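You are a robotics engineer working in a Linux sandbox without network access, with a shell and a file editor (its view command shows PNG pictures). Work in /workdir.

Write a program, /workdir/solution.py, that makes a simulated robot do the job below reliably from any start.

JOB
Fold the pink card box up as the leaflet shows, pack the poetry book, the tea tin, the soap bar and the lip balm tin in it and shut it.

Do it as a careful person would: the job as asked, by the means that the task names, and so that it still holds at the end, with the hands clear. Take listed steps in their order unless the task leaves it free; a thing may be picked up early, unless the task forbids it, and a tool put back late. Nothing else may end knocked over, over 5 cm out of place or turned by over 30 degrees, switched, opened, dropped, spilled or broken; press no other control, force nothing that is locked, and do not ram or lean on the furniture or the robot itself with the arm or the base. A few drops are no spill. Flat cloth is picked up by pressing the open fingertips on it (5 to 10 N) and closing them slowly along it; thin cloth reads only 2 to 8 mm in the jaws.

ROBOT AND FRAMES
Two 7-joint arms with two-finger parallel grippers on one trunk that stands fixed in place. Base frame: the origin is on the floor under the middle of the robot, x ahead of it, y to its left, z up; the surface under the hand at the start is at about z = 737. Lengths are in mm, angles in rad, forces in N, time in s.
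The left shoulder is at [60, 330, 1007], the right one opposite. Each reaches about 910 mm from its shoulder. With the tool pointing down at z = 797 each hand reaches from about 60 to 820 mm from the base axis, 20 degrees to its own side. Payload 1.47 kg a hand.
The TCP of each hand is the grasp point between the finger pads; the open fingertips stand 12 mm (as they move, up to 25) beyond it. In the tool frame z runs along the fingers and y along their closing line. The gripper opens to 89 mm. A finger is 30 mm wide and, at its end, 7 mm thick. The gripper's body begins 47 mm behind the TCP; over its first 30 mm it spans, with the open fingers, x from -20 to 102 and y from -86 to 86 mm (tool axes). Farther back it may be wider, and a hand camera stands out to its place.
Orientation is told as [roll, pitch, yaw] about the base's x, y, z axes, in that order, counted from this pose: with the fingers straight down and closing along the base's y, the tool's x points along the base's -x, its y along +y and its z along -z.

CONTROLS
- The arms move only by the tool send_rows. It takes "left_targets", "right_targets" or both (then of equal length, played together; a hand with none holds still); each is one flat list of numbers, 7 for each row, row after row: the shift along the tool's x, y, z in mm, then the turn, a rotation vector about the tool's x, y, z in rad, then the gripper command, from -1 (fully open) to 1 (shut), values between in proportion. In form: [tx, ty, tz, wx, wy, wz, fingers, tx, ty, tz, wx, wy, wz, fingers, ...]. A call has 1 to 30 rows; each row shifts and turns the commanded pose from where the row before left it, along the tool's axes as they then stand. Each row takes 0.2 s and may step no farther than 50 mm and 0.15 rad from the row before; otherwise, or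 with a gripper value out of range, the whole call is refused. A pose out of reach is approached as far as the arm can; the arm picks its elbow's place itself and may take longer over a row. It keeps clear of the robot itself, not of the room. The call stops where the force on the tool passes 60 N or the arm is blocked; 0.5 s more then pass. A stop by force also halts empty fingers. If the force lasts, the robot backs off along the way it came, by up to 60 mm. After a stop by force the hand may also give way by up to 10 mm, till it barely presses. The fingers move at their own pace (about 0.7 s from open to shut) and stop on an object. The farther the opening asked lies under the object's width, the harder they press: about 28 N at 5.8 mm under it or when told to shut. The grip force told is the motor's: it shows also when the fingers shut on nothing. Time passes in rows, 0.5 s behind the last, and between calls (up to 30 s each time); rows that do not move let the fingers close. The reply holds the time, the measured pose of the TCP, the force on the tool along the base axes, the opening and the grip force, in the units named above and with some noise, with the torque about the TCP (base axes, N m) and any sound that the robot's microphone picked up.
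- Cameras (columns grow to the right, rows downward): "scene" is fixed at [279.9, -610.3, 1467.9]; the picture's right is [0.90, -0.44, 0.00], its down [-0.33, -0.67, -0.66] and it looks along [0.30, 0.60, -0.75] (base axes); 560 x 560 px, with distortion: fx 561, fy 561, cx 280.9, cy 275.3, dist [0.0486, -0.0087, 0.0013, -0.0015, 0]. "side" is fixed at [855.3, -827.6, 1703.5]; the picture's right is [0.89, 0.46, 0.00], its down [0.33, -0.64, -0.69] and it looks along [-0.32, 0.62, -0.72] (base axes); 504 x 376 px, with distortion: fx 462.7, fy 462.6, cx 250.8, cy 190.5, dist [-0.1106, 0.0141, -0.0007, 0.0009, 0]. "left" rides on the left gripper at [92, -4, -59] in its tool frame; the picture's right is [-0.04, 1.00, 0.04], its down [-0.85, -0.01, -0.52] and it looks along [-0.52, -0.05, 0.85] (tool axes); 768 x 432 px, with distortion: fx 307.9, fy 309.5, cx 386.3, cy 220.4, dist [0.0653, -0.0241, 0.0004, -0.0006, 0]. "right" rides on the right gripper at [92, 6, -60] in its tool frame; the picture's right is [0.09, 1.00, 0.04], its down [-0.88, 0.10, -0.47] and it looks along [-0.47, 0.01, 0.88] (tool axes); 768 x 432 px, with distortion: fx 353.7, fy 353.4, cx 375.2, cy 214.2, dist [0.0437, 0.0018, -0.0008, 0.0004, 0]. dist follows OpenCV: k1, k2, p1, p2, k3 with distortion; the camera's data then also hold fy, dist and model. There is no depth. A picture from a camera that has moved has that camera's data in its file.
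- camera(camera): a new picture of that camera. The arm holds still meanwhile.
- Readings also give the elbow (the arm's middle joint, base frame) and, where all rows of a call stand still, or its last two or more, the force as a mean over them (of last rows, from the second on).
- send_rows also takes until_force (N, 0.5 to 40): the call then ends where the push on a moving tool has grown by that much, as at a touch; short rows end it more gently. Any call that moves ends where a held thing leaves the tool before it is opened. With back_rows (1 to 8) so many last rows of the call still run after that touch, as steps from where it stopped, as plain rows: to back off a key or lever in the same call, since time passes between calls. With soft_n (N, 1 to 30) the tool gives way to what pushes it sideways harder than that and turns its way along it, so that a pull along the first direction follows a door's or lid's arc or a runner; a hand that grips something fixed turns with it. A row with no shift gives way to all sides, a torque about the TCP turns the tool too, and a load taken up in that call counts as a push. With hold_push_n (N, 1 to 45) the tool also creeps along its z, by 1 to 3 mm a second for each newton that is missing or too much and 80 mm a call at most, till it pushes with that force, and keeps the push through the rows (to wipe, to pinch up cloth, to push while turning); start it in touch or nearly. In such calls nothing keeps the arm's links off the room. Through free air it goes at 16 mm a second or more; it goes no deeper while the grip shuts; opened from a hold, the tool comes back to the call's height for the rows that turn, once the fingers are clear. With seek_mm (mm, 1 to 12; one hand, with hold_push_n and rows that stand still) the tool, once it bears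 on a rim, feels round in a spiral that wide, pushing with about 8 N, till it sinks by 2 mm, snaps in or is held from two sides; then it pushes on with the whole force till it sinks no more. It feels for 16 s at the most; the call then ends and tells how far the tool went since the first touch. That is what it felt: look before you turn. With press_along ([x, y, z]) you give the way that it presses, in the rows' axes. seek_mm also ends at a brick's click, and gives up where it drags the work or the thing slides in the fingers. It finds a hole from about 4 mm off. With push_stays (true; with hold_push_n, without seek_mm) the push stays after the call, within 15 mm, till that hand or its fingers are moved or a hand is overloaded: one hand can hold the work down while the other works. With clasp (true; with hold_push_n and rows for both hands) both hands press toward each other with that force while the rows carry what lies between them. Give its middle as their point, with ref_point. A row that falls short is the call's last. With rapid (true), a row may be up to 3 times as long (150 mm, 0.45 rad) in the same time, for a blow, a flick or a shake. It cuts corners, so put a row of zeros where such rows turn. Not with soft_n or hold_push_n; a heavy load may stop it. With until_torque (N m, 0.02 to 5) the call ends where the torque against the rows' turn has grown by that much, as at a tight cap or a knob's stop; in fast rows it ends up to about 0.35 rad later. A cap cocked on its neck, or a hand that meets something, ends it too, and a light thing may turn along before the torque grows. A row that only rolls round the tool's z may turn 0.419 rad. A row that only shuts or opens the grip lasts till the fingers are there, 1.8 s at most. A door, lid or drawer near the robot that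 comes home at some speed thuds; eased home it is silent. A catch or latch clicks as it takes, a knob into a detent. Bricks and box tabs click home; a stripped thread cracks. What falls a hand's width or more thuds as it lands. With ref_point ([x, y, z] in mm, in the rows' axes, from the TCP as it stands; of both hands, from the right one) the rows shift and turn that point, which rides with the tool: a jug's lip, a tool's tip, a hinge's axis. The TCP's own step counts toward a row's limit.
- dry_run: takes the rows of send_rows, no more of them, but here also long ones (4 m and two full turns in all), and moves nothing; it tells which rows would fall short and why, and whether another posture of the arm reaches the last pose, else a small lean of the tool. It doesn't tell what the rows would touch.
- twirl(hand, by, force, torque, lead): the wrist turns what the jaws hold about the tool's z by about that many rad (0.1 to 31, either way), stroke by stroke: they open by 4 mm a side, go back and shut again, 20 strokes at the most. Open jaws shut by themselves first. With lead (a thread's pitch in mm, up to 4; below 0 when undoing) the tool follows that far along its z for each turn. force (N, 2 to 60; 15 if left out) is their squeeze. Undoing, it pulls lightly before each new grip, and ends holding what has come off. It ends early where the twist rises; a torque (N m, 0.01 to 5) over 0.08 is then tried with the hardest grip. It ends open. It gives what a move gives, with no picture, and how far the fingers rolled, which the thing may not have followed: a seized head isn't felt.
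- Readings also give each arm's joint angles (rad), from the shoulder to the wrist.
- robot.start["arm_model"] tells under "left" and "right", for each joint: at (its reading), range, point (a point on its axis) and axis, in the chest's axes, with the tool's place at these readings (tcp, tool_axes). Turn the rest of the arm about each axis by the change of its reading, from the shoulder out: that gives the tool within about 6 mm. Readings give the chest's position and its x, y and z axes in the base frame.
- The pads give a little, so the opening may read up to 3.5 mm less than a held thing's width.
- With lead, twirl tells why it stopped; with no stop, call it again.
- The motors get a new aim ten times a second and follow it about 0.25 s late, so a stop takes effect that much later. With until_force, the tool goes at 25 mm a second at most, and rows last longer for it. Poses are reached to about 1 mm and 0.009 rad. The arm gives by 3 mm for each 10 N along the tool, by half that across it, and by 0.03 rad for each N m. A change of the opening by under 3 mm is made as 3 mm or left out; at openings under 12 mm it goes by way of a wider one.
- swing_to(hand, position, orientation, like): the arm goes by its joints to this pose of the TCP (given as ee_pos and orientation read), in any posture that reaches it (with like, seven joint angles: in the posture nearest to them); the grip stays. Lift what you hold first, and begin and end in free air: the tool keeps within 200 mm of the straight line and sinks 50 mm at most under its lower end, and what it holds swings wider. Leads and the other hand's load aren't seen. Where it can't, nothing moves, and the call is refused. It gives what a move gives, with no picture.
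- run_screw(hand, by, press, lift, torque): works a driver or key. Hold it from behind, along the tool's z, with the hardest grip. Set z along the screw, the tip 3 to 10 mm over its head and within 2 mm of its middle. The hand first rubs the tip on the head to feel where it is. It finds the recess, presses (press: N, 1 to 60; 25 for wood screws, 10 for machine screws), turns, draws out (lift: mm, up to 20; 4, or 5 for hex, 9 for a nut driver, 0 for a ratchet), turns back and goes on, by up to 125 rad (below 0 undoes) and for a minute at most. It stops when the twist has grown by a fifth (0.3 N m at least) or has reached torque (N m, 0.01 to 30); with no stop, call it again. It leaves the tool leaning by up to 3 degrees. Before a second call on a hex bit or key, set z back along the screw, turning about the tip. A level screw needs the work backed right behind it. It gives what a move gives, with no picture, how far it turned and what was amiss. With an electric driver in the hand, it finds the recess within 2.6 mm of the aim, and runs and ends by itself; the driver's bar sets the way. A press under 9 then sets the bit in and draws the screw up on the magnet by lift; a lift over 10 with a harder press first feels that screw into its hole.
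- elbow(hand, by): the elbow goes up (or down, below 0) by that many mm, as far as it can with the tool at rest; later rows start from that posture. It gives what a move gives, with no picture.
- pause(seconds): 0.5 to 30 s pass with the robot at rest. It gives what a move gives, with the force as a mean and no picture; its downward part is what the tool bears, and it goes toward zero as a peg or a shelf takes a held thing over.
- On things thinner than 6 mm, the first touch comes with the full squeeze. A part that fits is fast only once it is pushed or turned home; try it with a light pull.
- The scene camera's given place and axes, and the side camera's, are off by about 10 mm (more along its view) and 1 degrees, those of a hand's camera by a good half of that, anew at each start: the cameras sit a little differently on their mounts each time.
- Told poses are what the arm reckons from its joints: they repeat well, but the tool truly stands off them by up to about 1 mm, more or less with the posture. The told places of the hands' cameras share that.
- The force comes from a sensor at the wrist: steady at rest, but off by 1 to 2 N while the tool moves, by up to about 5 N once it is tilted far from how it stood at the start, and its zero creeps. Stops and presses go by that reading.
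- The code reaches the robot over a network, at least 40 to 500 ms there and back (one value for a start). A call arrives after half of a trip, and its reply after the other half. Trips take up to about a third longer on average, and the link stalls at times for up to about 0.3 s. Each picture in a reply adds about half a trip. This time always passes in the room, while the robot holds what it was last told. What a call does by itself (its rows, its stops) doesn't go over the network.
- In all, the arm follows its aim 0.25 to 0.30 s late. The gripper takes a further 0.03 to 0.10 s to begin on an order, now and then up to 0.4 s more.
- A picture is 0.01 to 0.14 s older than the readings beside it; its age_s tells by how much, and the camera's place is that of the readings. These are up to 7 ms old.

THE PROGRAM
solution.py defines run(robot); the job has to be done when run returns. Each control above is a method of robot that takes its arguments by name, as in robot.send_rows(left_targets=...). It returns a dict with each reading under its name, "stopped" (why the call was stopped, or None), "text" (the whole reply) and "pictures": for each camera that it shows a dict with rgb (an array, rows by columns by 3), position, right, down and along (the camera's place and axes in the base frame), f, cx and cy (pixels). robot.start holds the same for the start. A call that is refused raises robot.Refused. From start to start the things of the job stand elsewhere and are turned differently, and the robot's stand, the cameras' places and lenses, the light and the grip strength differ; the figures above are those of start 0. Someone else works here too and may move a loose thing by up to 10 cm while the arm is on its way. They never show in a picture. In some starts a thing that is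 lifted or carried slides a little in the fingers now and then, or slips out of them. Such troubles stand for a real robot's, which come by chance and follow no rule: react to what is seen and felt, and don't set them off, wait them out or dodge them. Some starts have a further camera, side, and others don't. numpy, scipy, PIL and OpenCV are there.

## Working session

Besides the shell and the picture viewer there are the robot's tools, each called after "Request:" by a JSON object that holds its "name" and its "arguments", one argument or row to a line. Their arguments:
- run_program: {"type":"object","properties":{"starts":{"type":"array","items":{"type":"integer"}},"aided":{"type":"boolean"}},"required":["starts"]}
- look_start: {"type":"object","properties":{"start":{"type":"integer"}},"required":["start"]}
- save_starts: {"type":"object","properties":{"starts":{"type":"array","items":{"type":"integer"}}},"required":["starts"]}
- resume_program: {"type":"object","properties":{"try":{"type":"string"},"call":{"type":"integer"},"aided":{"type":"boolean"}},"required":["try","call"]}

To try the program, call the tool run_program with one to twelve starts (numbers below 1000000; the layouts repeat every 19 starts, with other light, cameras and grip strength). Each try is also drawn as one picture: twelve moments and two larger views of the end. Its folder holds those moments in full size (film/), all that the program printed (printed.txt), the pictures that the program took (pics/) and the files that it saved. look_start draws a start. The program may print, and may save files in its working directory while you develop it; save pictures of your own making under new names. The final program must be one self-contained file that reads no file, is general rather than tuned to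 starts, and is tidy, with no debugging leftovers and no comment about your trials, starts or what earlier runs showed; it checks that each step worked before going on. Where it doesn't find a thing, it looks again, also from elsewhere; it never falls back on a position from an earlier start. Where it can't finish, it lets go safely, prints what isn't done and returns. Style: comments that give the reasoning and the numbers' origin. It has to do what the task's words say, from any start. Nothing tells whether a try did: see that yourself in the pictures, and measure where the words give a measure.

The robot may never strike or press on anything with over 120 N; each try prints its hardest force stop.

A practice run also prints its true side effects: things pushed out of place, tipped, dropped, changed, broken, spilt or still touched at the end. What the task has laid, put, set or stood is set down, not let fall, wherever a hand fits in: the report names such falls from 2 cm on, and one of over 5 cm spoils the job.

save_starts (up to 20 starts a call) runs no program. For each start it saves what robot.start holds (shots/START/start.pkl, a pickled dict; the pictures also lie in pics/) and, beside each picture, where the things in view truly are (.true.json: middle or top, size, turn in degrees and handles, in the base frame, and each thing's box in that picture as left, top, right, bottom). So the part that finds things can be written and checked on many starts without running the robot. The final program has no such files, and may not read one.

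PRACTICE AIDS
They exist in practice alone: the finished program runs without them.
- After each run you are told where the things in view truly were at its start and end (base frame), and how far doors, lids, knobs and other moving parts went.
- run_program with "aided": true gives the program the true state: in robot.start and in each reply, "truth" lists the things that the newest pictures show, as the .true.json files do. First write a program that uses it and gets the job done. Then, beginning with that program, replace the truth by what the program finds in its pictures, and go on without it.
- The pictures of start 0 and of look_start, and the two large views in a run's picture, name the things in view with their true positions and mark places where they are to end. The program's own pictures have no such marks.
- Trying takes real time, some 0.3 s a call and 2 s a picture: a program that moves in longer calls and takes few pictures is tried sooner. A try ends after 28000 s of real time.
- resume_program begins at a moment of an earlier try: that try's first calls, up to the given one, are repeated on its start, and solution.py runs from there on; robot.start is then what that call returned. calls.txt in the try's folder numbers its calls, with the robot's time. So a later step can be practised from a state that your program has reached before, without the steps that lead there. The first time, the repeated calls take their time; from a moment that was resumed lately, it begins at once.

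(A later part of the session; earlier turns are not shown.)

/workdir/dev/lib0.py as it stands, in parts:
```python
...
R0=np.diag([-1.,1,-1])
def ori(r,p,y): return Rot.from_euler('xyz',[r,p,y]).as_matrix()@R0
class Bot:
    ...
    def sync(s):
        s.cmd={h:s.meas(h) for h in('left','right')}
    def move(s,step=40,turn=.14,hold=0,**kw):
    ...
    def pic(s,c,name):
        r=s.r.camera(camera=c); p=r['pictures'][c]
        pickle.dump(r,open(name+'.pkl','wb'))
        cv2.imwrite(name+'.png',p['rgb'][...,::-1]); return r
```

View /workdir/dev/v1.png

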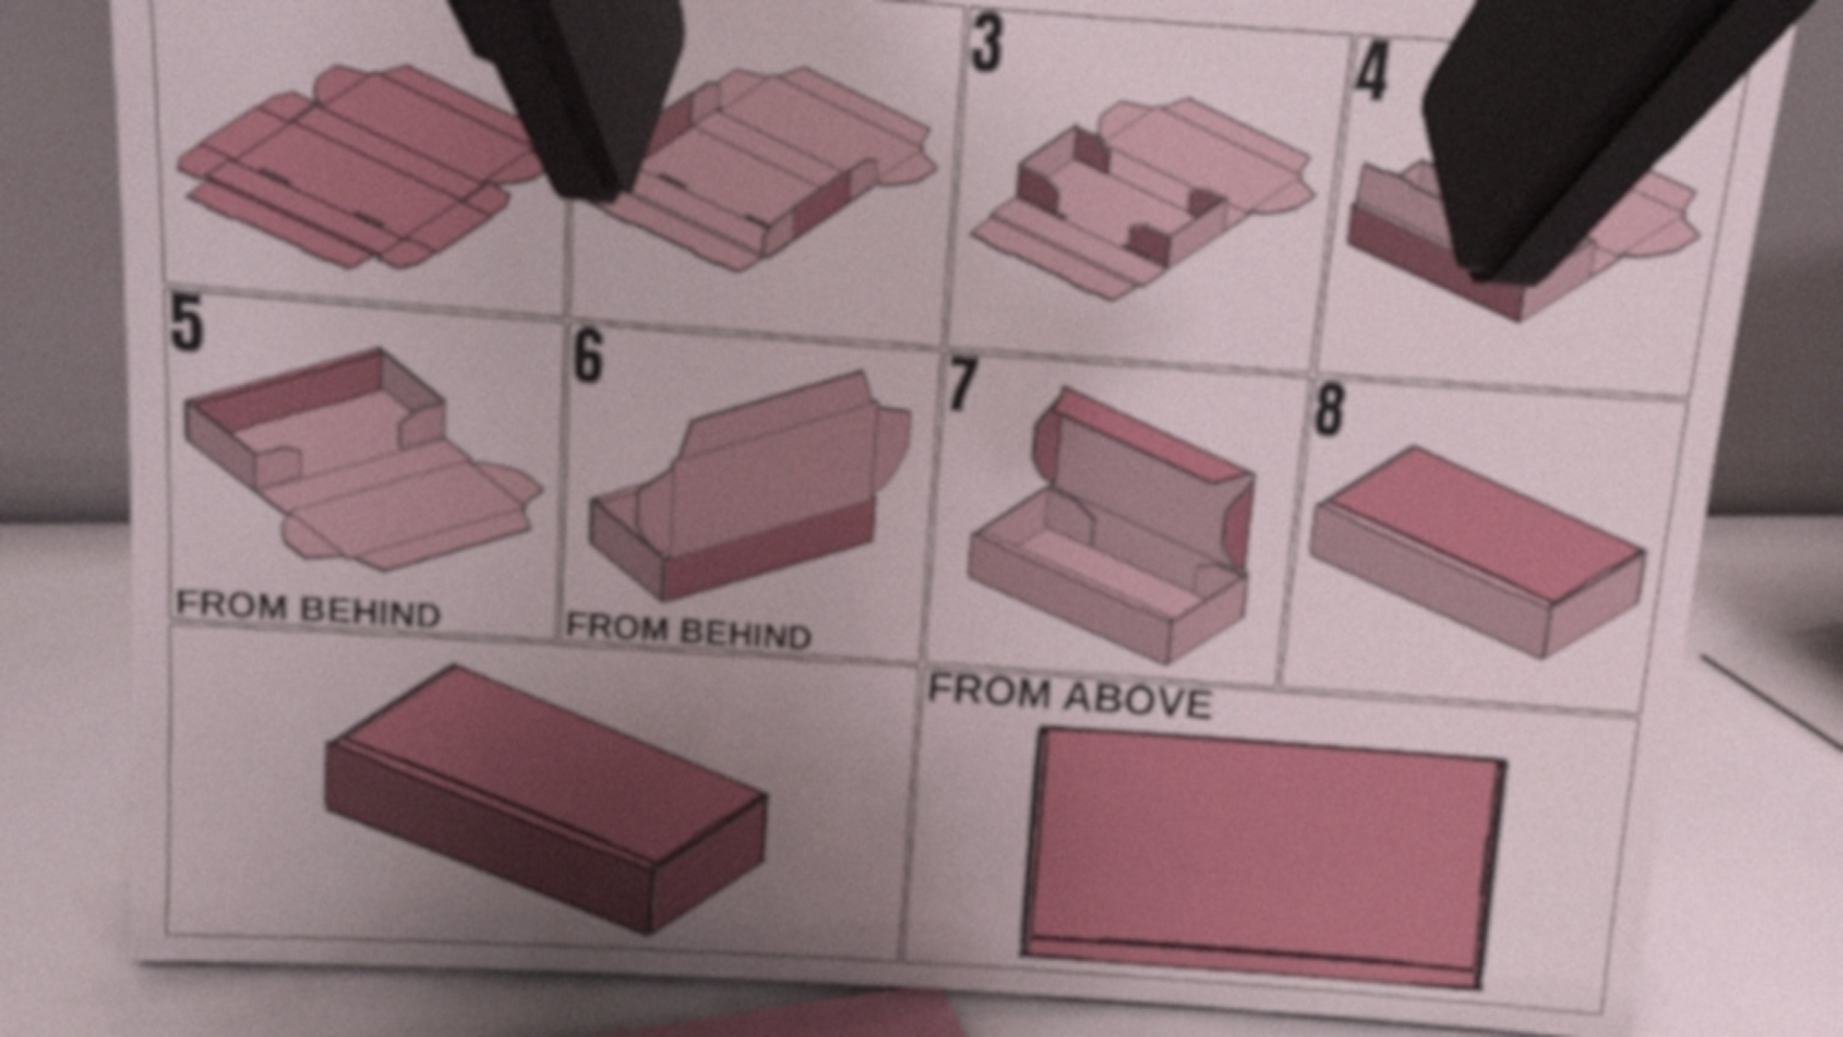

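View /workdir/dev/v2.png

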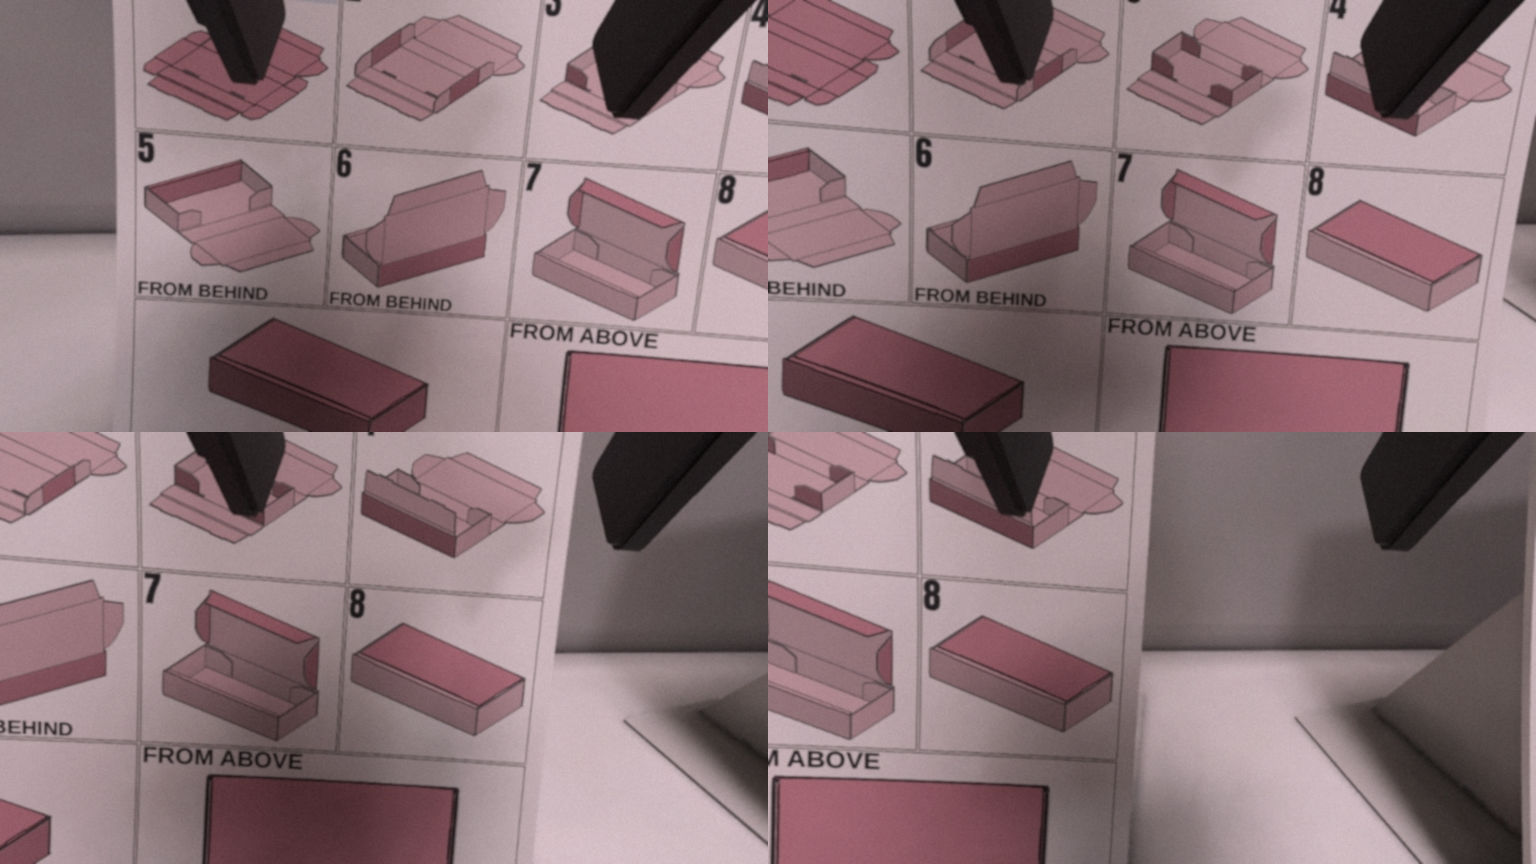

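```bash
cd /workdir
cat > dev/e1.py <<'E'
def show(r,h): print(r['time'],r['stopped'],r[h+'_ee_pos'],r[h+'_orientation'],r[h+'_ft_force'],r[h+'_width'])
def run(robot):
    b=Bot(robot)
    # right camera looks level along +y
    R=ori(0,-1.08,np.pi/2)
    r=b.move(left=([450,150,900],R0),right=([450,-20,1000],R),hold=2); show(r,'right')
    b.pic('right','g0')
    b.move(left=([450,150,900],R0,1),hold=4); b.pic('right','g1')
    b.move(left=([450,150,900],ori(0,0,np.pi/2),1),hold=4); show(b.last,'left'); b.pic('right','g2')
    b.move(left=([450,150,900],ori(0,0,np.pi/2),-1),hold=4); b.pic('right','g3')
    b.move(left=([450,150,900],ori(0,0,np.pi/2),0),hold=4); b.pic('right','g4')
    b.move(left=([450,70,1000],ori(0,0,np.pi/2),1),right=([450,-20,1030],R),hold=4); b.pic('right','g5')
    b.move(left=([450,70,1000],ori(0,0,np.pi/2),.5),hold=4); b.pic('right','g6')
    b.move(left=([450,150,1000],ori(0,0,np.pi/2),1))
    b.move(left=([450,150,1000],R0,1))
    b.move(left=([450,70,1000],R0,1),hold=4); b.pic('right','g7')
    b.move(left=([540,170,900],R0,1),right=([450,-250,1000],R0))
    for g in (1,.5,0,-.5,-1):
        b.move(left=([540,170,770],R0,g),hold=4); show(b.last,'left')
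        r=b.move(left=([540,170,742],R0,g),step=1,until_force=4); show(r,'left')
        if g==1: print(r['text'])
        r=robot.pause(seconds=.5); show(r,'left')
        if g==1:
          for d in (0,1,1,0,1,-3,-3):
            r=robot.send_rows(left_targets=[0,0,d,0,0,0,g]+[0,0,0,0,0,0,g]*3); show(r,'left')
        b.last=r; b.sync()
        b.move(left=([540,170,770],R0,g))
    print('\n'*3+'.'*1500)
E
cat dev/lib0.py dev/e1.py > solution.py
```

```text
(no output)
```

Request:
{"name": "run_program", "arguments": {
  "starts": [0]
}}

```text
start 0: the program ran to its end; ended at 91 s after 46 calls; force stops 0; side effects: none; picture: runs/003_start0/film.png
truly, at the start (base frame, mm): pink card box middle [551.0, -74.0, 739.0], turned -82.0 degrees; poetry book middle [671.0, 244.0, 745.0], turned -51.0 degrees; pink card box inside top [553.0, -73.0, 740.0], turned -82.0 degrees; tea tin middle [458.0, -300.0, 747.0], turned -13.0 degrees; soap bar middle [406.0, 211.0, 746.0], turned 9.0 degrees; lip balm tin middle [625.0, -289.0, 746.0], turned 123.0 degrees; pink card box left front ear middle [455.0, 41.0, 739.0], turned to -0.0 degrees (shut 90.0, open 0.0); pink card box left side middle [532.0, 53.0, 739.0], turned to 0.0 degrees (shut 90.0, open 0.0); pink card box left back ear middle [606.0, 64.0, 739.0], turned to 0.0 degrees (shut 90.0, open 0.0); pink card box right front ear middle [493.0, -212.0, 739.0], turned to -0.0 degrees (shut 90.0, open 0.0); pink card box inner wall middle [427.0, -92.0, 739.0], turned to -0.0 degrees (shut 90.0, open 0.0); pink card box wall top middle [451.0, -89.0, 739.0], turned to -0.0 degrees (shut 90.0, open 0.0); pink card box front wall middle [476.0, -85.0, 739.0], turned to -0.0 degrees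 (shut 90.0, open 0.0); pink card box right side middle [570.0, -200.0, 739.0], turned to 0.0 degrees (shut 90.0, open 0.0); pink card box left lid wing middle [681.0, 64.0, 739.0], turned to 0.0 degrees (shut 90.0, open 0.0); pink card box back wall middle [626.0, -62.0, 739.0], turned to -0.0 degrees (shut 90.0, open 0.0)
truly, at the end (base frame, mm): pink card box middle [551.0, -74.0, 739.0], turned -82.0 degrees; poetry book middle [671.0, 244.0, 745.0], turned -51.0 degrees; pink card box inside top [553.0, -73.0, 740.0], turned -82.0 degrees; tea tin middle [458.0, -300.0, 747.0], turned -13.0 degrees; soap bar middle [406.0, 211.0, 746.0], turned 9.0 degrees; lip balm tin middle [625.0, -289.0, 746.0], turned 123.0 degrees; pink card box left side middle [532.0, 53.0, 739.0], turned to 0.0 degrees (shut 90.0, open 0.0); pink card box left back ear middle [606.0, 64.0, 739.0], turned to 0.0 degrees (shut 90.0, open 0.0); pink card box left front ear middle [455.0, 41.0, 739.0], turned to -0.0 degrees (shut 90.0, open 0.0); pink card box left lid wing middle [681.0, 64.0, 739.0], turned to 0.0 degrees (shut 90.0, open 0.0); pink card box back wall middle [626.0, -62.0, 739.0], turned to -0.0 degrees (shut 90.0, open 0.0); pink card box front wall middle [476.0, -85.0, 739.0], turned to -0.0 degrees (shut 90.0, open 0.0); pink card box lid middle [696.0, -52.0, 739.0], turned to -0.0 degrees (shut 90.0, open 0.0); pink card box wall top middle [451.0, -89.0, 739.0], turned to -0.0 degrees (shut 90.0, open 0.0); pink card box inner wall middle [427.0, -92.0, 739.0], turned to -0.0 degrees (shut 90.0, open 0.0); pink card box lid flap middle [761.0, -42.0, 739.0], turned to 0.0 degrees (shut 90.0, open 0.0)
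truly, parts that move: pink card box left front ear turns from 90 (shut) to 0 (open) degrees: -0 at the start, -0 to -0 on the way, -0 at the end; pink card box left side turns from 90 (shut) to 0 (open) degrees: 0 at the start, 0 to 0 on the way, 0 at the end; pink card box left back ear turns from 90 (shut) to 0 (open) degrees: 0 at the start, 0 to 0 on the way, 0 at the end; pink card box right front ear turns from 90 (shut) to 0 (open) degrees: -0 at the start, -0 to -0 on the way, -0 at the end; pink card box inner wall turns from 90 (shut) to 0 (open) degrees: -0 at the start, -0 to -0 on the way, -0 at the end; pink card box wall top turns from 90 (shut) to 0 (open) degrees: -0 at the start, -0 to -0 on the way, -0 at the end; pink card box front wall turns from 90 (shut) to 0 (open) degrees: -0 at the start, -0 to -0 on the way, -0 at the end; pink card box right side turns from 90 (shut) to 0 (open) degrees: 0 at the start, 0 to 0 on the way, 0 at the end
d in row 15 (left hand): the force on the tool changed by as much as was asked; the commanded pose now lies on the row's line, as far along as the tool got
78.3 stopped in row 15 (left hand): the force on the tool changed by as much as was asked; the commanded pose now lies on the row's line, as far along as the tool got [540.0, 169.4, 756.9] [0.0, 0.0, -0.004] [0.1, 0.0, 0.1] 66.9
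79.6 None [540.0, 169.5, 756.9] [0.0, 0.0, -0.004] [-0.2, 0.0, 0.0] 66.9
82.8 None [539.8, 170.8, 769.8] [0.0, 0.0, 0.005] [0.2, -0.1, 0.1] 88.7
STOP stopped in row 23 (left hand): the force on the tool changed by as much as was asked; the commanded pose now lies on the row's line, as far along as the tool got
88.2 stopped in row 23 (left hand): the force on the tool changed by as much as was asked; the commanded pose now lies on the row's line, as far along as the tool got [539.8, 170.4, 749.8] [0.0, 0.0, 0.005] [0.0, 0.2, 0.3] 88.7
89.6 None [539.9, 170.4, 749.8] [0.0, 0.0, 0.005] [0.2, 0.1, 0.1] 88.7



............................................................................................................................................................................................................................................................................................................................................................................................................................................................................................................................................................................................................................................................................................................................................................................................................................................................................................................................................................................................................................................................................................................................................................................................................................................................................................................................................................................................................................................................................................................................................................
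```

```bash
cd /workdir/runs/003_start0 && cut -c1-260 printed.txt | sed 's/the force on the tool changed.*tool got//' | grep -v -e joint -e elbow -e chest | head -50;  python3 -c "
import cv2,numpy as np
I=[(255*(cv2.imread(f'g{k}.png')[::-1,::-1]/255)**.55).astype('uint8') for k in range(8)]
cv2.imwrite('/workdir/dev/v2.png',np.vstack([np.hstack([i[:,150:620] for i in I[k:k+4]]) for k in (0,4)]))
"
```

```text
3.2 None [438.8, -57.7, 1013.9] [0.217, -0.895, 1.131] [-0.3, -0.2, -0.1] 88.7
10.9 None [448.8, 150.0, 919.9] [0.002, -0.002, 1.572] [0.1, 0.0, 0.2] 0.0
36.7 None [538.2, 169.2, 790.2] [0.0, 0.0, -0.004] [-0.1, 0.1, 0.1] 0.0
43.2 None [538.6, 169.2, 762.5] [0.0, 0.0, -0.002] [0.0, 0.0, 0.3] 0.0
time: 43.2
left_ee_pos: [538.6, 169.2, 762.5]
left_orientation: [0.0, 0.0, -0.002]
left_ft_force: [0.0, 0.0, 0.3]
left_wrist_torque: [0.0, 0.01, 0.0]
left_width: 0.0
left_grasp_force: 22.4
right_ee_pos: [382.5, -277.8, 1052.8]
right_orientation: [-0.171, 0.135, -0.272]
right_ft_force: [0.2, 0.2, -0.1]
right_wrist_torque: [-0.04, 0.05, 0.0]
right_width: 88.7
right_grasp_force: 0.1
44.5 None [538.6, 169.1, 762.7] [0.0, 0.0, -0.002] [0.3, 0.1, 0.1] 0.0
46.2 None [538.6, 169.1, 762.7] [0.0, 0.0, -0.002] [-0.1, 0.2, 0.4] 0.0
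47.9 None [538.6, 168.8, 761.7] [0.0, 0.0, -0.002] [0.3, -0.2, 0.6] 0.0
49.6 None [538.6, 168.8, 761.7] [0.0, 0.0, -0.002] [-0.7, 0.3, 2.8] 0.0
51.3 None [538.6, 168.8, 761.7] [0.0, 0.0, -0.002] [-0.9, 0.5, 2.7] 0.0
53.0 None [538.6, 168.8, 761.7] [0.0, 0.0, -0.002] [-1.9, 0.8, 4.9] 0.0
54.6 None [538.6, 169.2, 762.6] [0.0, 0.0, -0.002] [0.1, 0.1, 0.2] 0.0
56.3 None [538.3, 168.9, 765.4] [0.0, 0.0, -0.002] [0.1, 0.1, 0.1] 0.0
59.5 None [540.4, 170.4, 770.2] [0.0, 0.0, -0.004] [0.0, -0.2, 0.1] 22.0
STOP stopped in row 9 (left hand): 
62.2 stopped in row 9 (left hand):  [541.0, 170.6, 762.6] [0.0, 0.0, -0.002] [0.1, 0.1, 0.1] 22.0
63.6 None [541.1, 170.5, 762.6] [0.0, 0.0, -0.004] [0.0, -0.2, 0.0] 22.0
66.8 None [538.7, 170.2, 770.0] [0.0, 0.0, 0.005] [-0.3, 0.0, 0.0] 44.1
STOP stopped in row 11 (left hand): 
69.8 stopped in row 11 (left hand):  [539.1, 170.0, 761.1] [0.0, 0.0, 0.005] [0.1, 0.1, -0.1] 44.1
71.2 None [539.2, 170.0, 761.1] [0.0, 0.0, 0.005] [0.2, 0.0, 0.0] 44.1
74.4 None [539.9, 169.7, 769.9] [0.0, 0.0, -0.004] [0.0, 0.1, -0.2] 66.9
STOP stopped in row 15 (left hand): 
78.3 stopped in row 15 (left hand):  [540.0, 169.4, 756.9] [0.0, 0.0, -0.004] [0.1, 0.0, 0.1] 66.9
79.6 None [540.0, 169.5, 756.9] [0.0, 0.0, -0.004] [-0.2, 0.0, 0.0] 66.9
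82.8 None [539.8, 170.8, 769.8] [0.0, 0.0, 0.005] [0.2, -0.1, 0.1] 88.7
STOP stopped in row 23 (left hand): 
88.2 stopped in row 23 (left hand):  [539.8, 170.4, 749.8] [0.0, 0.0, 0.005] [0.0, 0.2, 0.3] 88.7
89.6 None [539.9, 170.4, 749.8] [0.0, 0.0, 0.005] [0.2, 0.1, 0.1] 88.7



....................................................................................................................................................................................................................................................................
```

View /workdir/dev/v2.png

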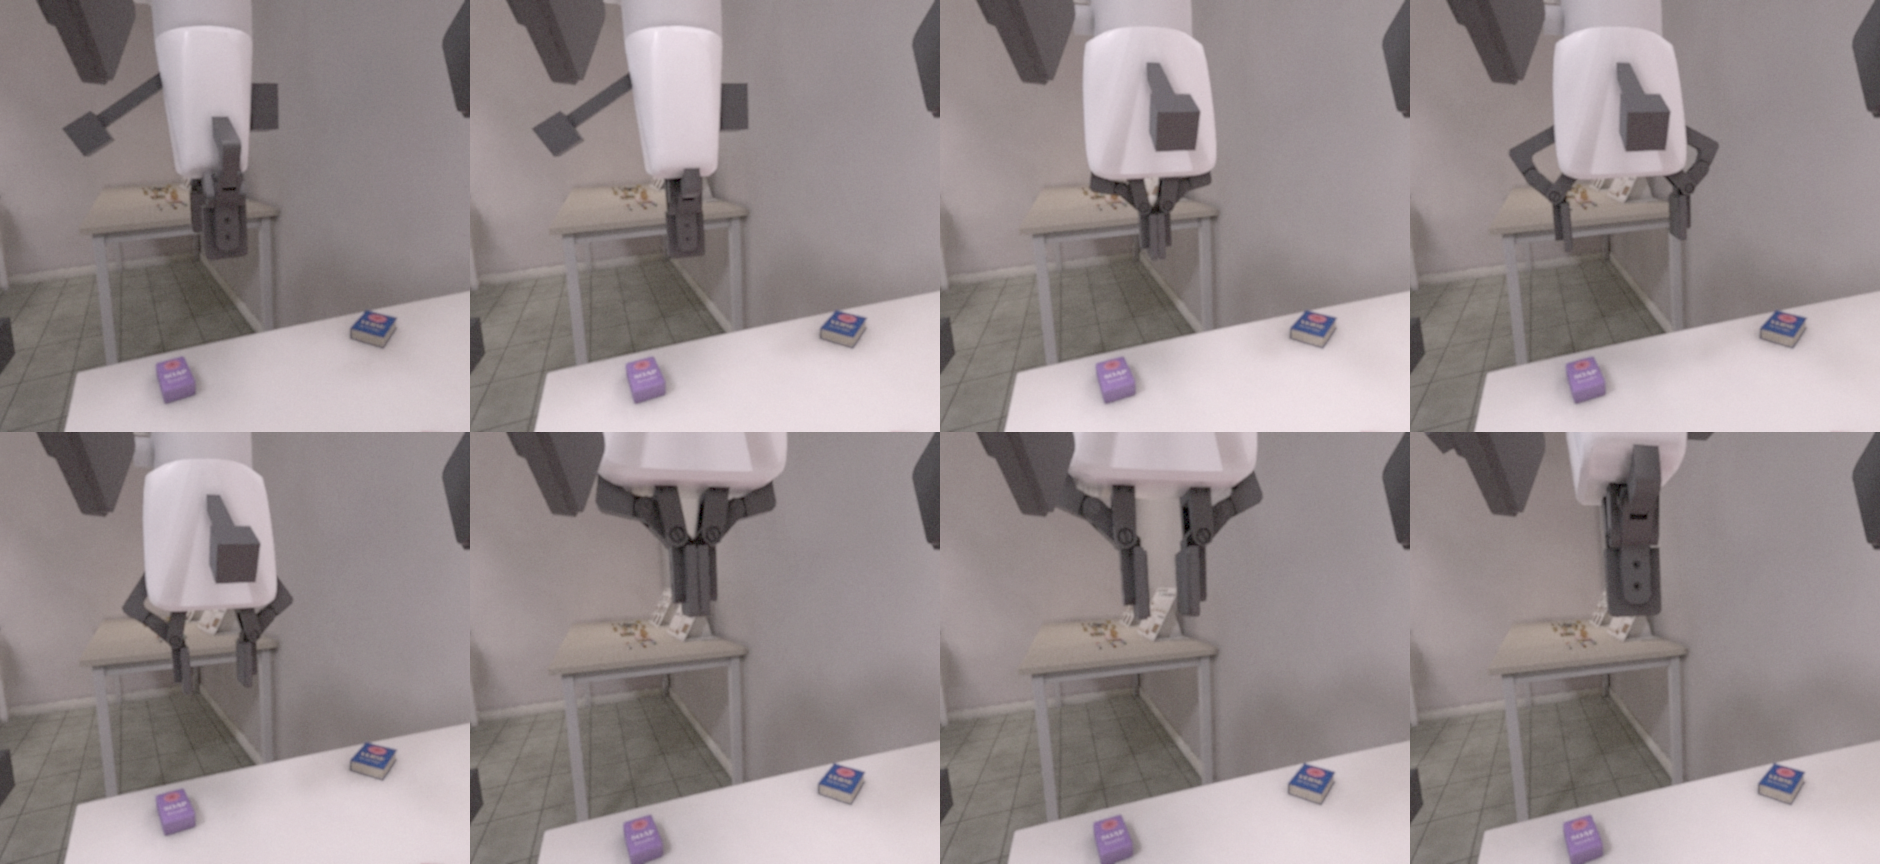

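```bash
cd /workdir/runs/003_start0 && cat > /workdir/dev/util.py <<'E'
import numpy as np, cv2, pickle
def proj(p,X):
    X=np.asarray(X,float); d=X-p['position']
    z=d@p['along']; x=d@p['right']/z; y=d@p['down']/z
    k1,k2,p1,p2,k3=p['dist']; r2=x*x+y*y; f=1+k1*r2+k2*r2*r2
    return np.stack([p['f']*(x*f+2*p1*x*y+p2*(r2+2*x*x))+p['cx'],p['fy']*(y*f+p1*(r2+2*y*y)+2*p2*x*y)+p['cy']],-1)
def rect(p,o,a,b,ra,rb,s,grid=None,gamma=1):
    A=np.arange(ra[0],ra[1],1/s); B=np.arange(rb[1],rb[0],-1/s)
    X=np.array(o)+A[None,:,None]*np.array(a)+B[:,None,None]*np.array(b)
    m=proj(p,X).astype('f4'); im=cv2.remap(np.ascontiguousarray(p['rgb'][...,::-1]),m[...,0],m[...,1],cv2.INTER_CUBIC)
    im=(255*(im/255)**gamma).astype('uint8')
    if grid:
        ov=im.copy()
        for x in range(int(np.ceil(ra[0]/grid))*grid,ra[1],grid):
            c=int((x-ra[0])*s); cv2.line(ov,(c,0),(c,9999),(0,255,0)); cv2.putText(im,str(x),(c+1,10),0,.35,(255,0,0))
        for y in range(int(np.ceil(rb[0]/grid))*grid,rb[1],grid):
            c=int((rb[1]-y)*s); cv2.line(ov,(0,c),(9999,c),(0,255,0)); cv2.putText(im,str(y),(0,c-1),0,.35,(255,0,0))
        im=cv2.addWeighted(im,.8,ov,.2,0)
    return im
E
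python3 -c "
import sys; sys.path.insert(0,'/workdir/dev')
from util import *
L=lambda n:pickle.load(open(n+'.pkl','rb'))['pictures']['right']
o=[449,150,920]
a=rect(L('g1'),o,[1,0,0],[0,0,1],(-130,80),(-40,170),3,20,.55)
b=rect(L('g3'),o,[1,0,0],[0,0,1],(-100,100),(-40,170),3,20,.55)
c=rect(L('g6'),[449,70,1020],[1,0,0],[0,0,1],(-55,55),(-40,65),6,10,.55)
cv2.imwrite('/workdir/dev/v2.png',np.hstack([a,b,c]))
"
```

```text
(no output)
```

View /workdir/dev/v2.png

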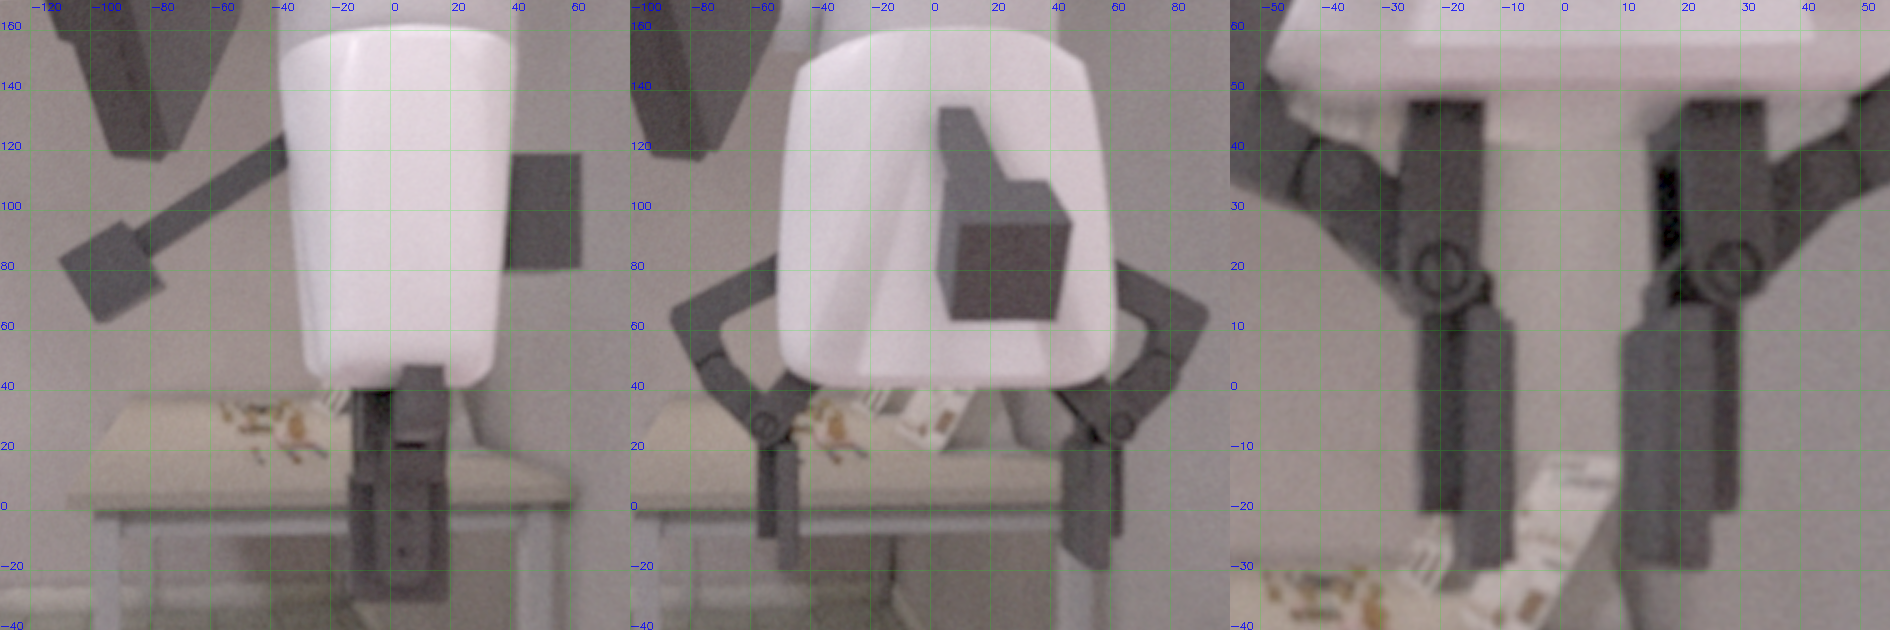

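```bash
cd /workdir
cat > dev/lib0.py <<'E'
import numpy as np, cv2, pickle, json
from scipy.spatial.transform import Rotation as Rot
np.set_printoptions(precision=1,suppress=True,linewidth=200)
R0=np.diag([-1.,1,-1]); H=('left','right')
LOG=open('log.txt','w')
def log(*a): print(*a,file=LOG,flush=True)
def ori(r,p,y): return Rot.from_euler('xyz',[r,p,y]).as_matrix()@R0
def rot(ax,deg): return Rot.from_euler(ax,deg,degrees=True).as_matrix()
def tipz(w): return 12+np.sqrt(55**2-(w/2-8.9)**2)-42.04
class Bot:
    def __init__(s,robot):
        s.r=robot; s.last=robot.start; s.T={}; s.n=0
        s.note(robot.start)
        if 'left_ee_pos' not in s.last: s.last=robot.pause(seconds=.5)
        s.w={h:s.last[h+'_width'] for h in H}
        s.O=np.zeros(3); s.B=np.eye(3); s.cmd={}
        s.sync()
    def note(s,r):
        s.T={t['name'].replace('pink card box ',''):t for t in r.get('truth',[])}
    def frame(s):
        t=s.T['pink card box']; a=t['yaw']
        if 'left side' in s.T and 'right side' in s.T:
            d=np.subtract(s.T['right side']['pivot'],s.T['left side']['pivot']); a=np.degrees(np.arctan2(d[1],d[0]))
        s.O=np.array([*t['centre'][:2],t['foot_top_z'][0]]); s.B=rot('z',a); log('frame',s.O,a)
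    def meas(s,h):
        return np.array(s.last[h+'_ee_pos'],float),ori(*s.last[h+'_orientation'])
    def sync(s,hs=H):
        for h in hs: s.cmd[h]=s.meas(h)
    def P(s,p,R=np.eye(3),w=0,ref=(0,0,0)):
        """tip reference point at p (box frame). R=I: tool y along u, camera toward +v... """
        Rw=s.B@R@rot('z',90)@R0
        return (s.O+s.B@np.array(p,float)-Rw@(np.array(ref,float)+[0,0,tipz(w)]),Rw,w)
    def move(s,step=40,turn=.12,hold=0,**kw):
        T={h:kw.pop(h) for h in H if h in kw}
        T={h:(t if isinstance(t,list) else [t]) for h,t in T.items()}
        m=max(map(len,T.values())); T={h:t+[t[-1]]*(m-len(t)) for h,t in T.items()}
        rows={h:[] for h in T}
        for k in range(m):
            n=1
            for h in T:
                p,R=s.cmd[h]; t=T[h][k]
                n=max(n,int(np.ceil(np.linalg.norm(t[0]-p)/step)),int(np.ceil(Rot.from_matrix(R.T@t[1]).magnitude()/turn)))
            for h in T:
                t=T[h][k]; p,R=s.cmd[h]; w=Rot.from_matrix(R.T@t[1]).as_rotvec()/n; d=(np.array(t[0])-p)/n
                if len(t)>2: s.w[h]=t[2]
                for i in range(n):
                    rows[h].append([*(R.T@d),*w,1-2*min(s.w[h],88.7)/88.7]); R=R@Rot.from_rotvec(w).as_matrix()
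                s.cmd[h]=(np.array(t[0],float),t[1])
        for h in T: rows[h]+=[[0]*6+[rows[h][-1][6]]]*hold
        for i in range(0,len(rows[h]),30):
            s.last=s.r.send_rows(**{h+'_targets':[float(x) for r in L[i:i+30] for x in r] for h,L in rows.items()},**kw); s.n+=1
            s.note(s.last)
            ex=[l for l in s.last['text'].split('\n') if not l.startswith(('left_','right_','time','chest','left joints','right joints'))]
            if ex: log('  TEXT',ex)
            if s.last['stopped']:
                s.sync(T); break
        for h in T:
            e=np.linalg.norm(s.meas(h)[0]-s.cmd[h][0])
            if e>8: log('  SHORT',h,e); s.sync([h])
        return s.last
    def show(s,tag,*hs,parts=None):
        o=f'[{s.n}] {tag}'
        for h in hs:
            p,R=s.meas(h); o+=f" {h[0]} tip{s.B.T@(p+R[:,2]*tipz(s.last[h+'_width'])-s.O)} F{s.B.T@s.last[h+'_ft_force']} w{s.last[h+'_width']}"
        o+=' '+' '.join(f"{''.join(x[0] for x in n.split()).upper()}={t['now']:.0f}" for n,t in sorted(s.T.items()) if 'now' in t and abs(t['now'])>.5)
        if 'pink card box' in s.T:
            t=s.T['pink card box']; o+=f" box{s.B.T@(t['centre']-s.O)} {t['yaw']} {t['tilt']}"
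        log(o)
    def pic(s,c,name):
        r=s.r.camera(camera=c); s.n+=1; p=r['pictures'][c]; s.note(r)
        pickle.dump(r,open(name+'.pkl','wb'))
        cv2.imwrite(name+'.png',p['rgb'][...,::-1]); return r
E
cat > dev/e1.py <<'E'
def run(robot):
    b=Bot(robot); b.frame(); P=b.P
    b.move(left=P([-50,0,150]),right=P([200,0,150]),hold=2); b.show('',*H)
    b.move(left=P([-50,0,10]),right=P([170,0,20]),hold=2); b.show('',*H)
    b.move(left=P([-50,0,-3]),step=3,hold=2); b.show('hold',*H)
    # A: closed fingers, back of the finger, upright
    R=rot('y',5)
    ref=(0,7,0)
    b.move(right=P([154,0,5],R,0,ref),step=10)
    b.move(right=P([154,0,0.6],R,0,ref),step=2,hold=2); b.show('down',*H)
    for u in (151,150,149,148):
        b.move(right=P([u,0,1],R,0,ref),step=2,hold=2); b.show('in',*H)
    for a in (5,10,15,20,30,45):
        r=41.5; t=np.radians(a)
        b.move(right=P([106.5+r*np.cos(t),0,1+r*np.sin(t)*.9],R,0,ref),step=3,hold=2); b.show(a,'right')
    b.pic('left','a')
    b.move(right=P([170,0,25],R,0,ref),step=10,hold=2); b.show('rel','right')
E
cat dev/lib0.py dev/e1.py > solution.py
```

```text
(no output)
```

Request:
{"name": "run_program", "arguments": {
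  "starts": [0],
  "aided": true
}}

```text
start 0: the program ran to its end; ended at 31 s after 17 calls; force stops 0; side effects: reader box is still touched; picture: runs/004_start0/film.png
truly, at the start (base frame, mm): pink card box middle [551.0, -74.0, 739.0], turned -82.0 degrees; poetry book middle [671.0, 244.0, 745.0], turned -51.0 degrees; pink card box inside top [553.0, -73.0, 740.0], turned -82.0 degrees; tea tin middle [458.0, -300.0, 747.0], turned -13.0 degrees; soap bar middle [406.0, 211.0, 746.0], turned 9.0 degrees; lip balm tin middle [625.0, -289.0, 746.0], turned 123.0 degrees; pink card box left front ear middle [455.0, 41.0, 739.0], turned to -0.0 degrees (shut 90.0, open 0.0); pink card box left side middle [532.0, 53.0, 739.0], turned to 0.0 degrees (shut 90.0, open 0.0); pink card box left back ear middle [606.0, 64.0, 739.0], turned to 0.0 degrees (shut 90.0, open 0.0); pink card box right front ear middle [493.0, -212.0, 739.0], turned to -0.0 degrees (shut 90.0, open 0.0); pink card box inner wall middle [427.0, -92.0, 739.0], turned to -0.0 degrees (shut 90.0, open 0.0); pink card box wall top middle [451.0, -89.0, 739.0], turned to -0.0 degrees (shut 90.0, open 0.0); pink card box front wall middle [476.0, -85.0, 739.0], turned to -0.0 degrees (shut 90.0, open 0.0); pink card box right side middle [570.0, -200.0, 739.0], turned to 0.0 degrees (shut 90.0, open 0.0); pink card box left lid wing middle [681.0, 64.0, 739.0], turned to 0.0 degrees (shut 90.0, open 0.0); pink card box back wall middle [626.0, -62.0, 739.0], turned to -0.0 degrees (shut 90.0, open 0.0)
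truly, at the end (base frame, mm): pink card box middle [552.0, -75.0, 739.0], turned -82.0 degrees; poetry book middle [671.0, 244.0, 745.0], turned -51.0 degrees; pink card box inside top [554.0, -74.0, 740.0], turned -82.0 degrees; tea tin middle [458.0, -300.0, 747.0], turned -13.0 degrees; soap bar middle [406.0, 211.0, 746.0], turned 9.0 degrees; lip balm tin middle [571.0, -275.0, 746.0], turned 123.0 degrees; pink card box right side middle [571.0, -201.0, 739.0], turned to -0.0 degrees (shut 90.0, open 0.0); pink card box left side middle [533.0, 52.0, 739.0], turned to 0.0 degrees (shut 90.0, open 0.0); pink card box back wall middle [627.0, -64.0, 739.0], turned to 0.0 degrees (shut 90.0, open 0.0); pink card box front wall middle [477.0, -86.0, 739.0], turned to 0.0 degrees (shut 90.0, open 0.0); pink card box right back ear middle [645.0, -190.0, 739.0], turned to 0.0 degrees (shut 90.0, open 0.0); pink card box right front ear middle [494.0, -213.0, 739.0], turned to 0.0 degrees (shut 90.0, open 0.0); pink card box left back ear middle [608.0, 63.0, 739.0], turned to 0.0 degrees (shut 90.0, open 0.0); pink card box left front ear middle [456.0, 41.0, 739.0], turned to 0.0 degrees (shut 90.0, open 0.0); pink card box wall top middle [452.0, -89.0, 739.0], turned to -0.0 degrees (shut 90.0, open 0.0); pink card box inner wall middle [428.0, -93.0, 739.0], turned to -0.0 degrees (shut 90.0, open 0.0)
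truly, parts that move: pink card box left front ear turns from 90 (shut) to 0 (open) degrees: -0 at the start, -0 to -0 on the way, 0 at the end; pink card box left side turns from 90 (shut) to 0 (open) degrees: 0 at the start, 0 to 0 on the way, 0 at the end; pink card box left back ear turns from 90 (shut) to 0 (open) degrees: 0 at the start, 0 to 0 on the way, 0 at the end; pink card box right front ear turns from 90 (shut) to 0 (open) degrees: -0 at the start, -0 to -0 on the way, 0 at the end; pink card box inner wall turns from 90 (shut) to 0 (open) degrees: -0 at the start, -0 to -0 on the way, -0 at the end; pink card box wall top turns from 90 (shut) to 0 (open) degrees: -0 at the start, -0 to -0 on the way, -0 at the end; pink card box front wall turns from 90 (shut) to 0 (open) degrees: -0 at the start, -0 to -0 on the way, 0 at the end; pink card box right side turns from 90 (shut) to 0 (open) degrees: 0 at the start, 0 to 0 on the way, -0 at the end
```

```bash
cd /workdir; cat $(ls -d runs/* | tail -1)/log.txt
```

```text
frame [551. -74. 737.] -81.37630804507404
[1]  l tip[-49.6   0.  149.4] F[0.1 0.1 0.2] w0.0 r tip[200.   -0.  149.6] F[ 0.1 -0.3  0.3] w0.0  box[0. 0. 2.] -82.0 0
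[2]  l tip[-50.1  -0.2   9.1] F[-0.2  0.2  0.3] w0.0 r tip[170.3  -0.7  20. ] F[ 0.2 -0.   0.1] w0.0  box[0. 0. 2.] -82.0 0
[3] hold l tip[-48.5   1.3   3.5] F[-2.4 -2.7 11.1] w0.0 r tip[170.2  -0.8  20. ] F[ 0.2 -0.1  0. ] w0.0  box[0.1 1.  2. ] -81.0 0
[5] down l tip[-48.5   1.3   3.5] F[-2.5 -2.6 10.7] w0.0 r tip[161.1   0.    0.8] F[0.2 0.1 2.1] w0.0  box[0.1 1.  2. ] -82.0 0
[6] in l tip[-48.4   1.3   3.5] F[-2.3 -2.7 10.9] w0.0 r tip[158.   -0.8   0.6] F[0.2 0.1 0. ] w0.0  box[0.1 1.  2. ] -82.0 0
[7] in l tip[-48.4   1.3   3.5] F[-2.4 -2.5 11.1] w0.0 r tip[157.7  -0.3   0.6] F[ 1.2 -0.2  2. ] w0.0  box[1.1 0.8 2. ] -82.0 0
[8] in l tip[-48.4   1.3   3.5] F[-2.3 -2.6 10.9] w0.0 r tip[156.3  -1.    0.6] F[ 1.  -0.5  0.2] w0.0  box[1.1 0.8 2. ] -82.0 0
[9] in l tip[-48.4   1.4   3.5] F[-2.4 -2.4 10.6] w0.0 r tip[155.6  -0.1   1.6] F[ 1.3 -1.3  2.9] w0.0  box[1.1 0.8 2. ] -82.0 0
[10] 5 r tip[155.1  -0.7   3.7] F[0. 0. 0.] w0.0  box[1.1 0.8 2. ] -82.0 0
[11] 10 r tip[154.1  -0.3   6.9] F[-0.2 -0.1  0. ] w0.0  box[1.1 0.8 2. ] -82.0 0
[12] 15 r tip[154.   -0.7   9.7] F[-0.3 -0.1 -0.1] w0.0  box[1.1 0.8 2. ] -82.0 0
[13] 20 r tip[152.8  -0.4  13.1] F[-0.1 -0.1  0. ] w0.0  box[1.1 0.8 2. ] -82.0 0
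[14] 30 r tip[149.9  -0.1  19. ] F[-0.2  0.  -0.3] w0.0  box[1.1 0.8 2. ] -82.0 0
[15] 45 r tip[142.7  -0.6  27. ] F[-0.1 -0.1 -0.2] w0.0  box[1.1 0.8 2. ] -82.0 0
[17] rel r tip[177.4  -0.3  24.1] F[-0.4 -0.   0. ] w0.0  box[1.1 0.8 2. ] -82.0 0
```

```bash
cd /workdir && cat > dev/e1.py <<'E'
def run(robot):
    b=Bot(robot); b.frame(); P=b.P
    b.move(left=P([-50,0,150]),right=P([150,0,150],w=50),hold=2)
    b.move(left=P([-50,0,10]),hold=2)
    b.move(left=P([-50,0,-6]),step=3,hold=2); b.show('hold',*H)
    W=50; R=rot('y',15); ref=(0,-W/2,0)
    b.move(right=P([154,0,5],R,W,ref),step=20)
    b.move(right=P([154,0,0.2],R,W,ref),step=2,hold=2); b.show('down','right')
    for u in (151,150,149,148,147):
        b.move(right=P([u,0,.2],R,W,ref),step=2,hold=2); b.show('in','right')
    for a in (5,10,20,30,45,60):
        r=39; t=np.radians(a)
        b.move(right=P([106.5+r*np.cos(t),0,r*np.sin(t)*.85],R,W,ref),step=3,hold=2); b.show(a,'right')
    b.move(right=P([145,0,22],R,W,ref),step=10,hold=2); b.show('rel','right')
    for u in (115,108,100,94):
        b.move(right=P([u,0,30],R,W,ref),step=5,hold=2); b.show(u,'right')
        b.move(right=P([u+30,0,30],R,W,ref),step=10,hold=2); b.show('rel','right')
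    b.note(robot.pause(seconds=20)); b.show('wait')
    b.pic('left','a')
    b.move(right=P([150,0,150]),left=P([-100,0,100]))
    R=rot('y',-8)@rot('z',-90); ref=(-15,0,0)
    b.move(right=P([40,0,100]),left=P([-160,0,60],R,0,ref))
    b.move(right=P([40,0,10]),left=P([-154,0,10],R,0,ref))
    b.move(right=P([40,0,-6]),left=P([-154,0,.2],R,0,ref),step=3,hold=2); b.show('hold',*H)
    for u in (151,150,149,148,147):
        b.move(left=P([-u,0,.2],R,0,ref),step=2,hold=2); b.show('in','left')
    for a in (5,10,20,30,45,60):
        r=39; t=np.radians(a)
        b.move(left=P([-106.5-r*np.cos(t),0,r*np.sin(t)*.85],R,0,ref),step=3,hold=2); b.show(a,'left')
E
cat dev/lib0.py dev/e1.py > solution.py
```

```text
(no output)
```

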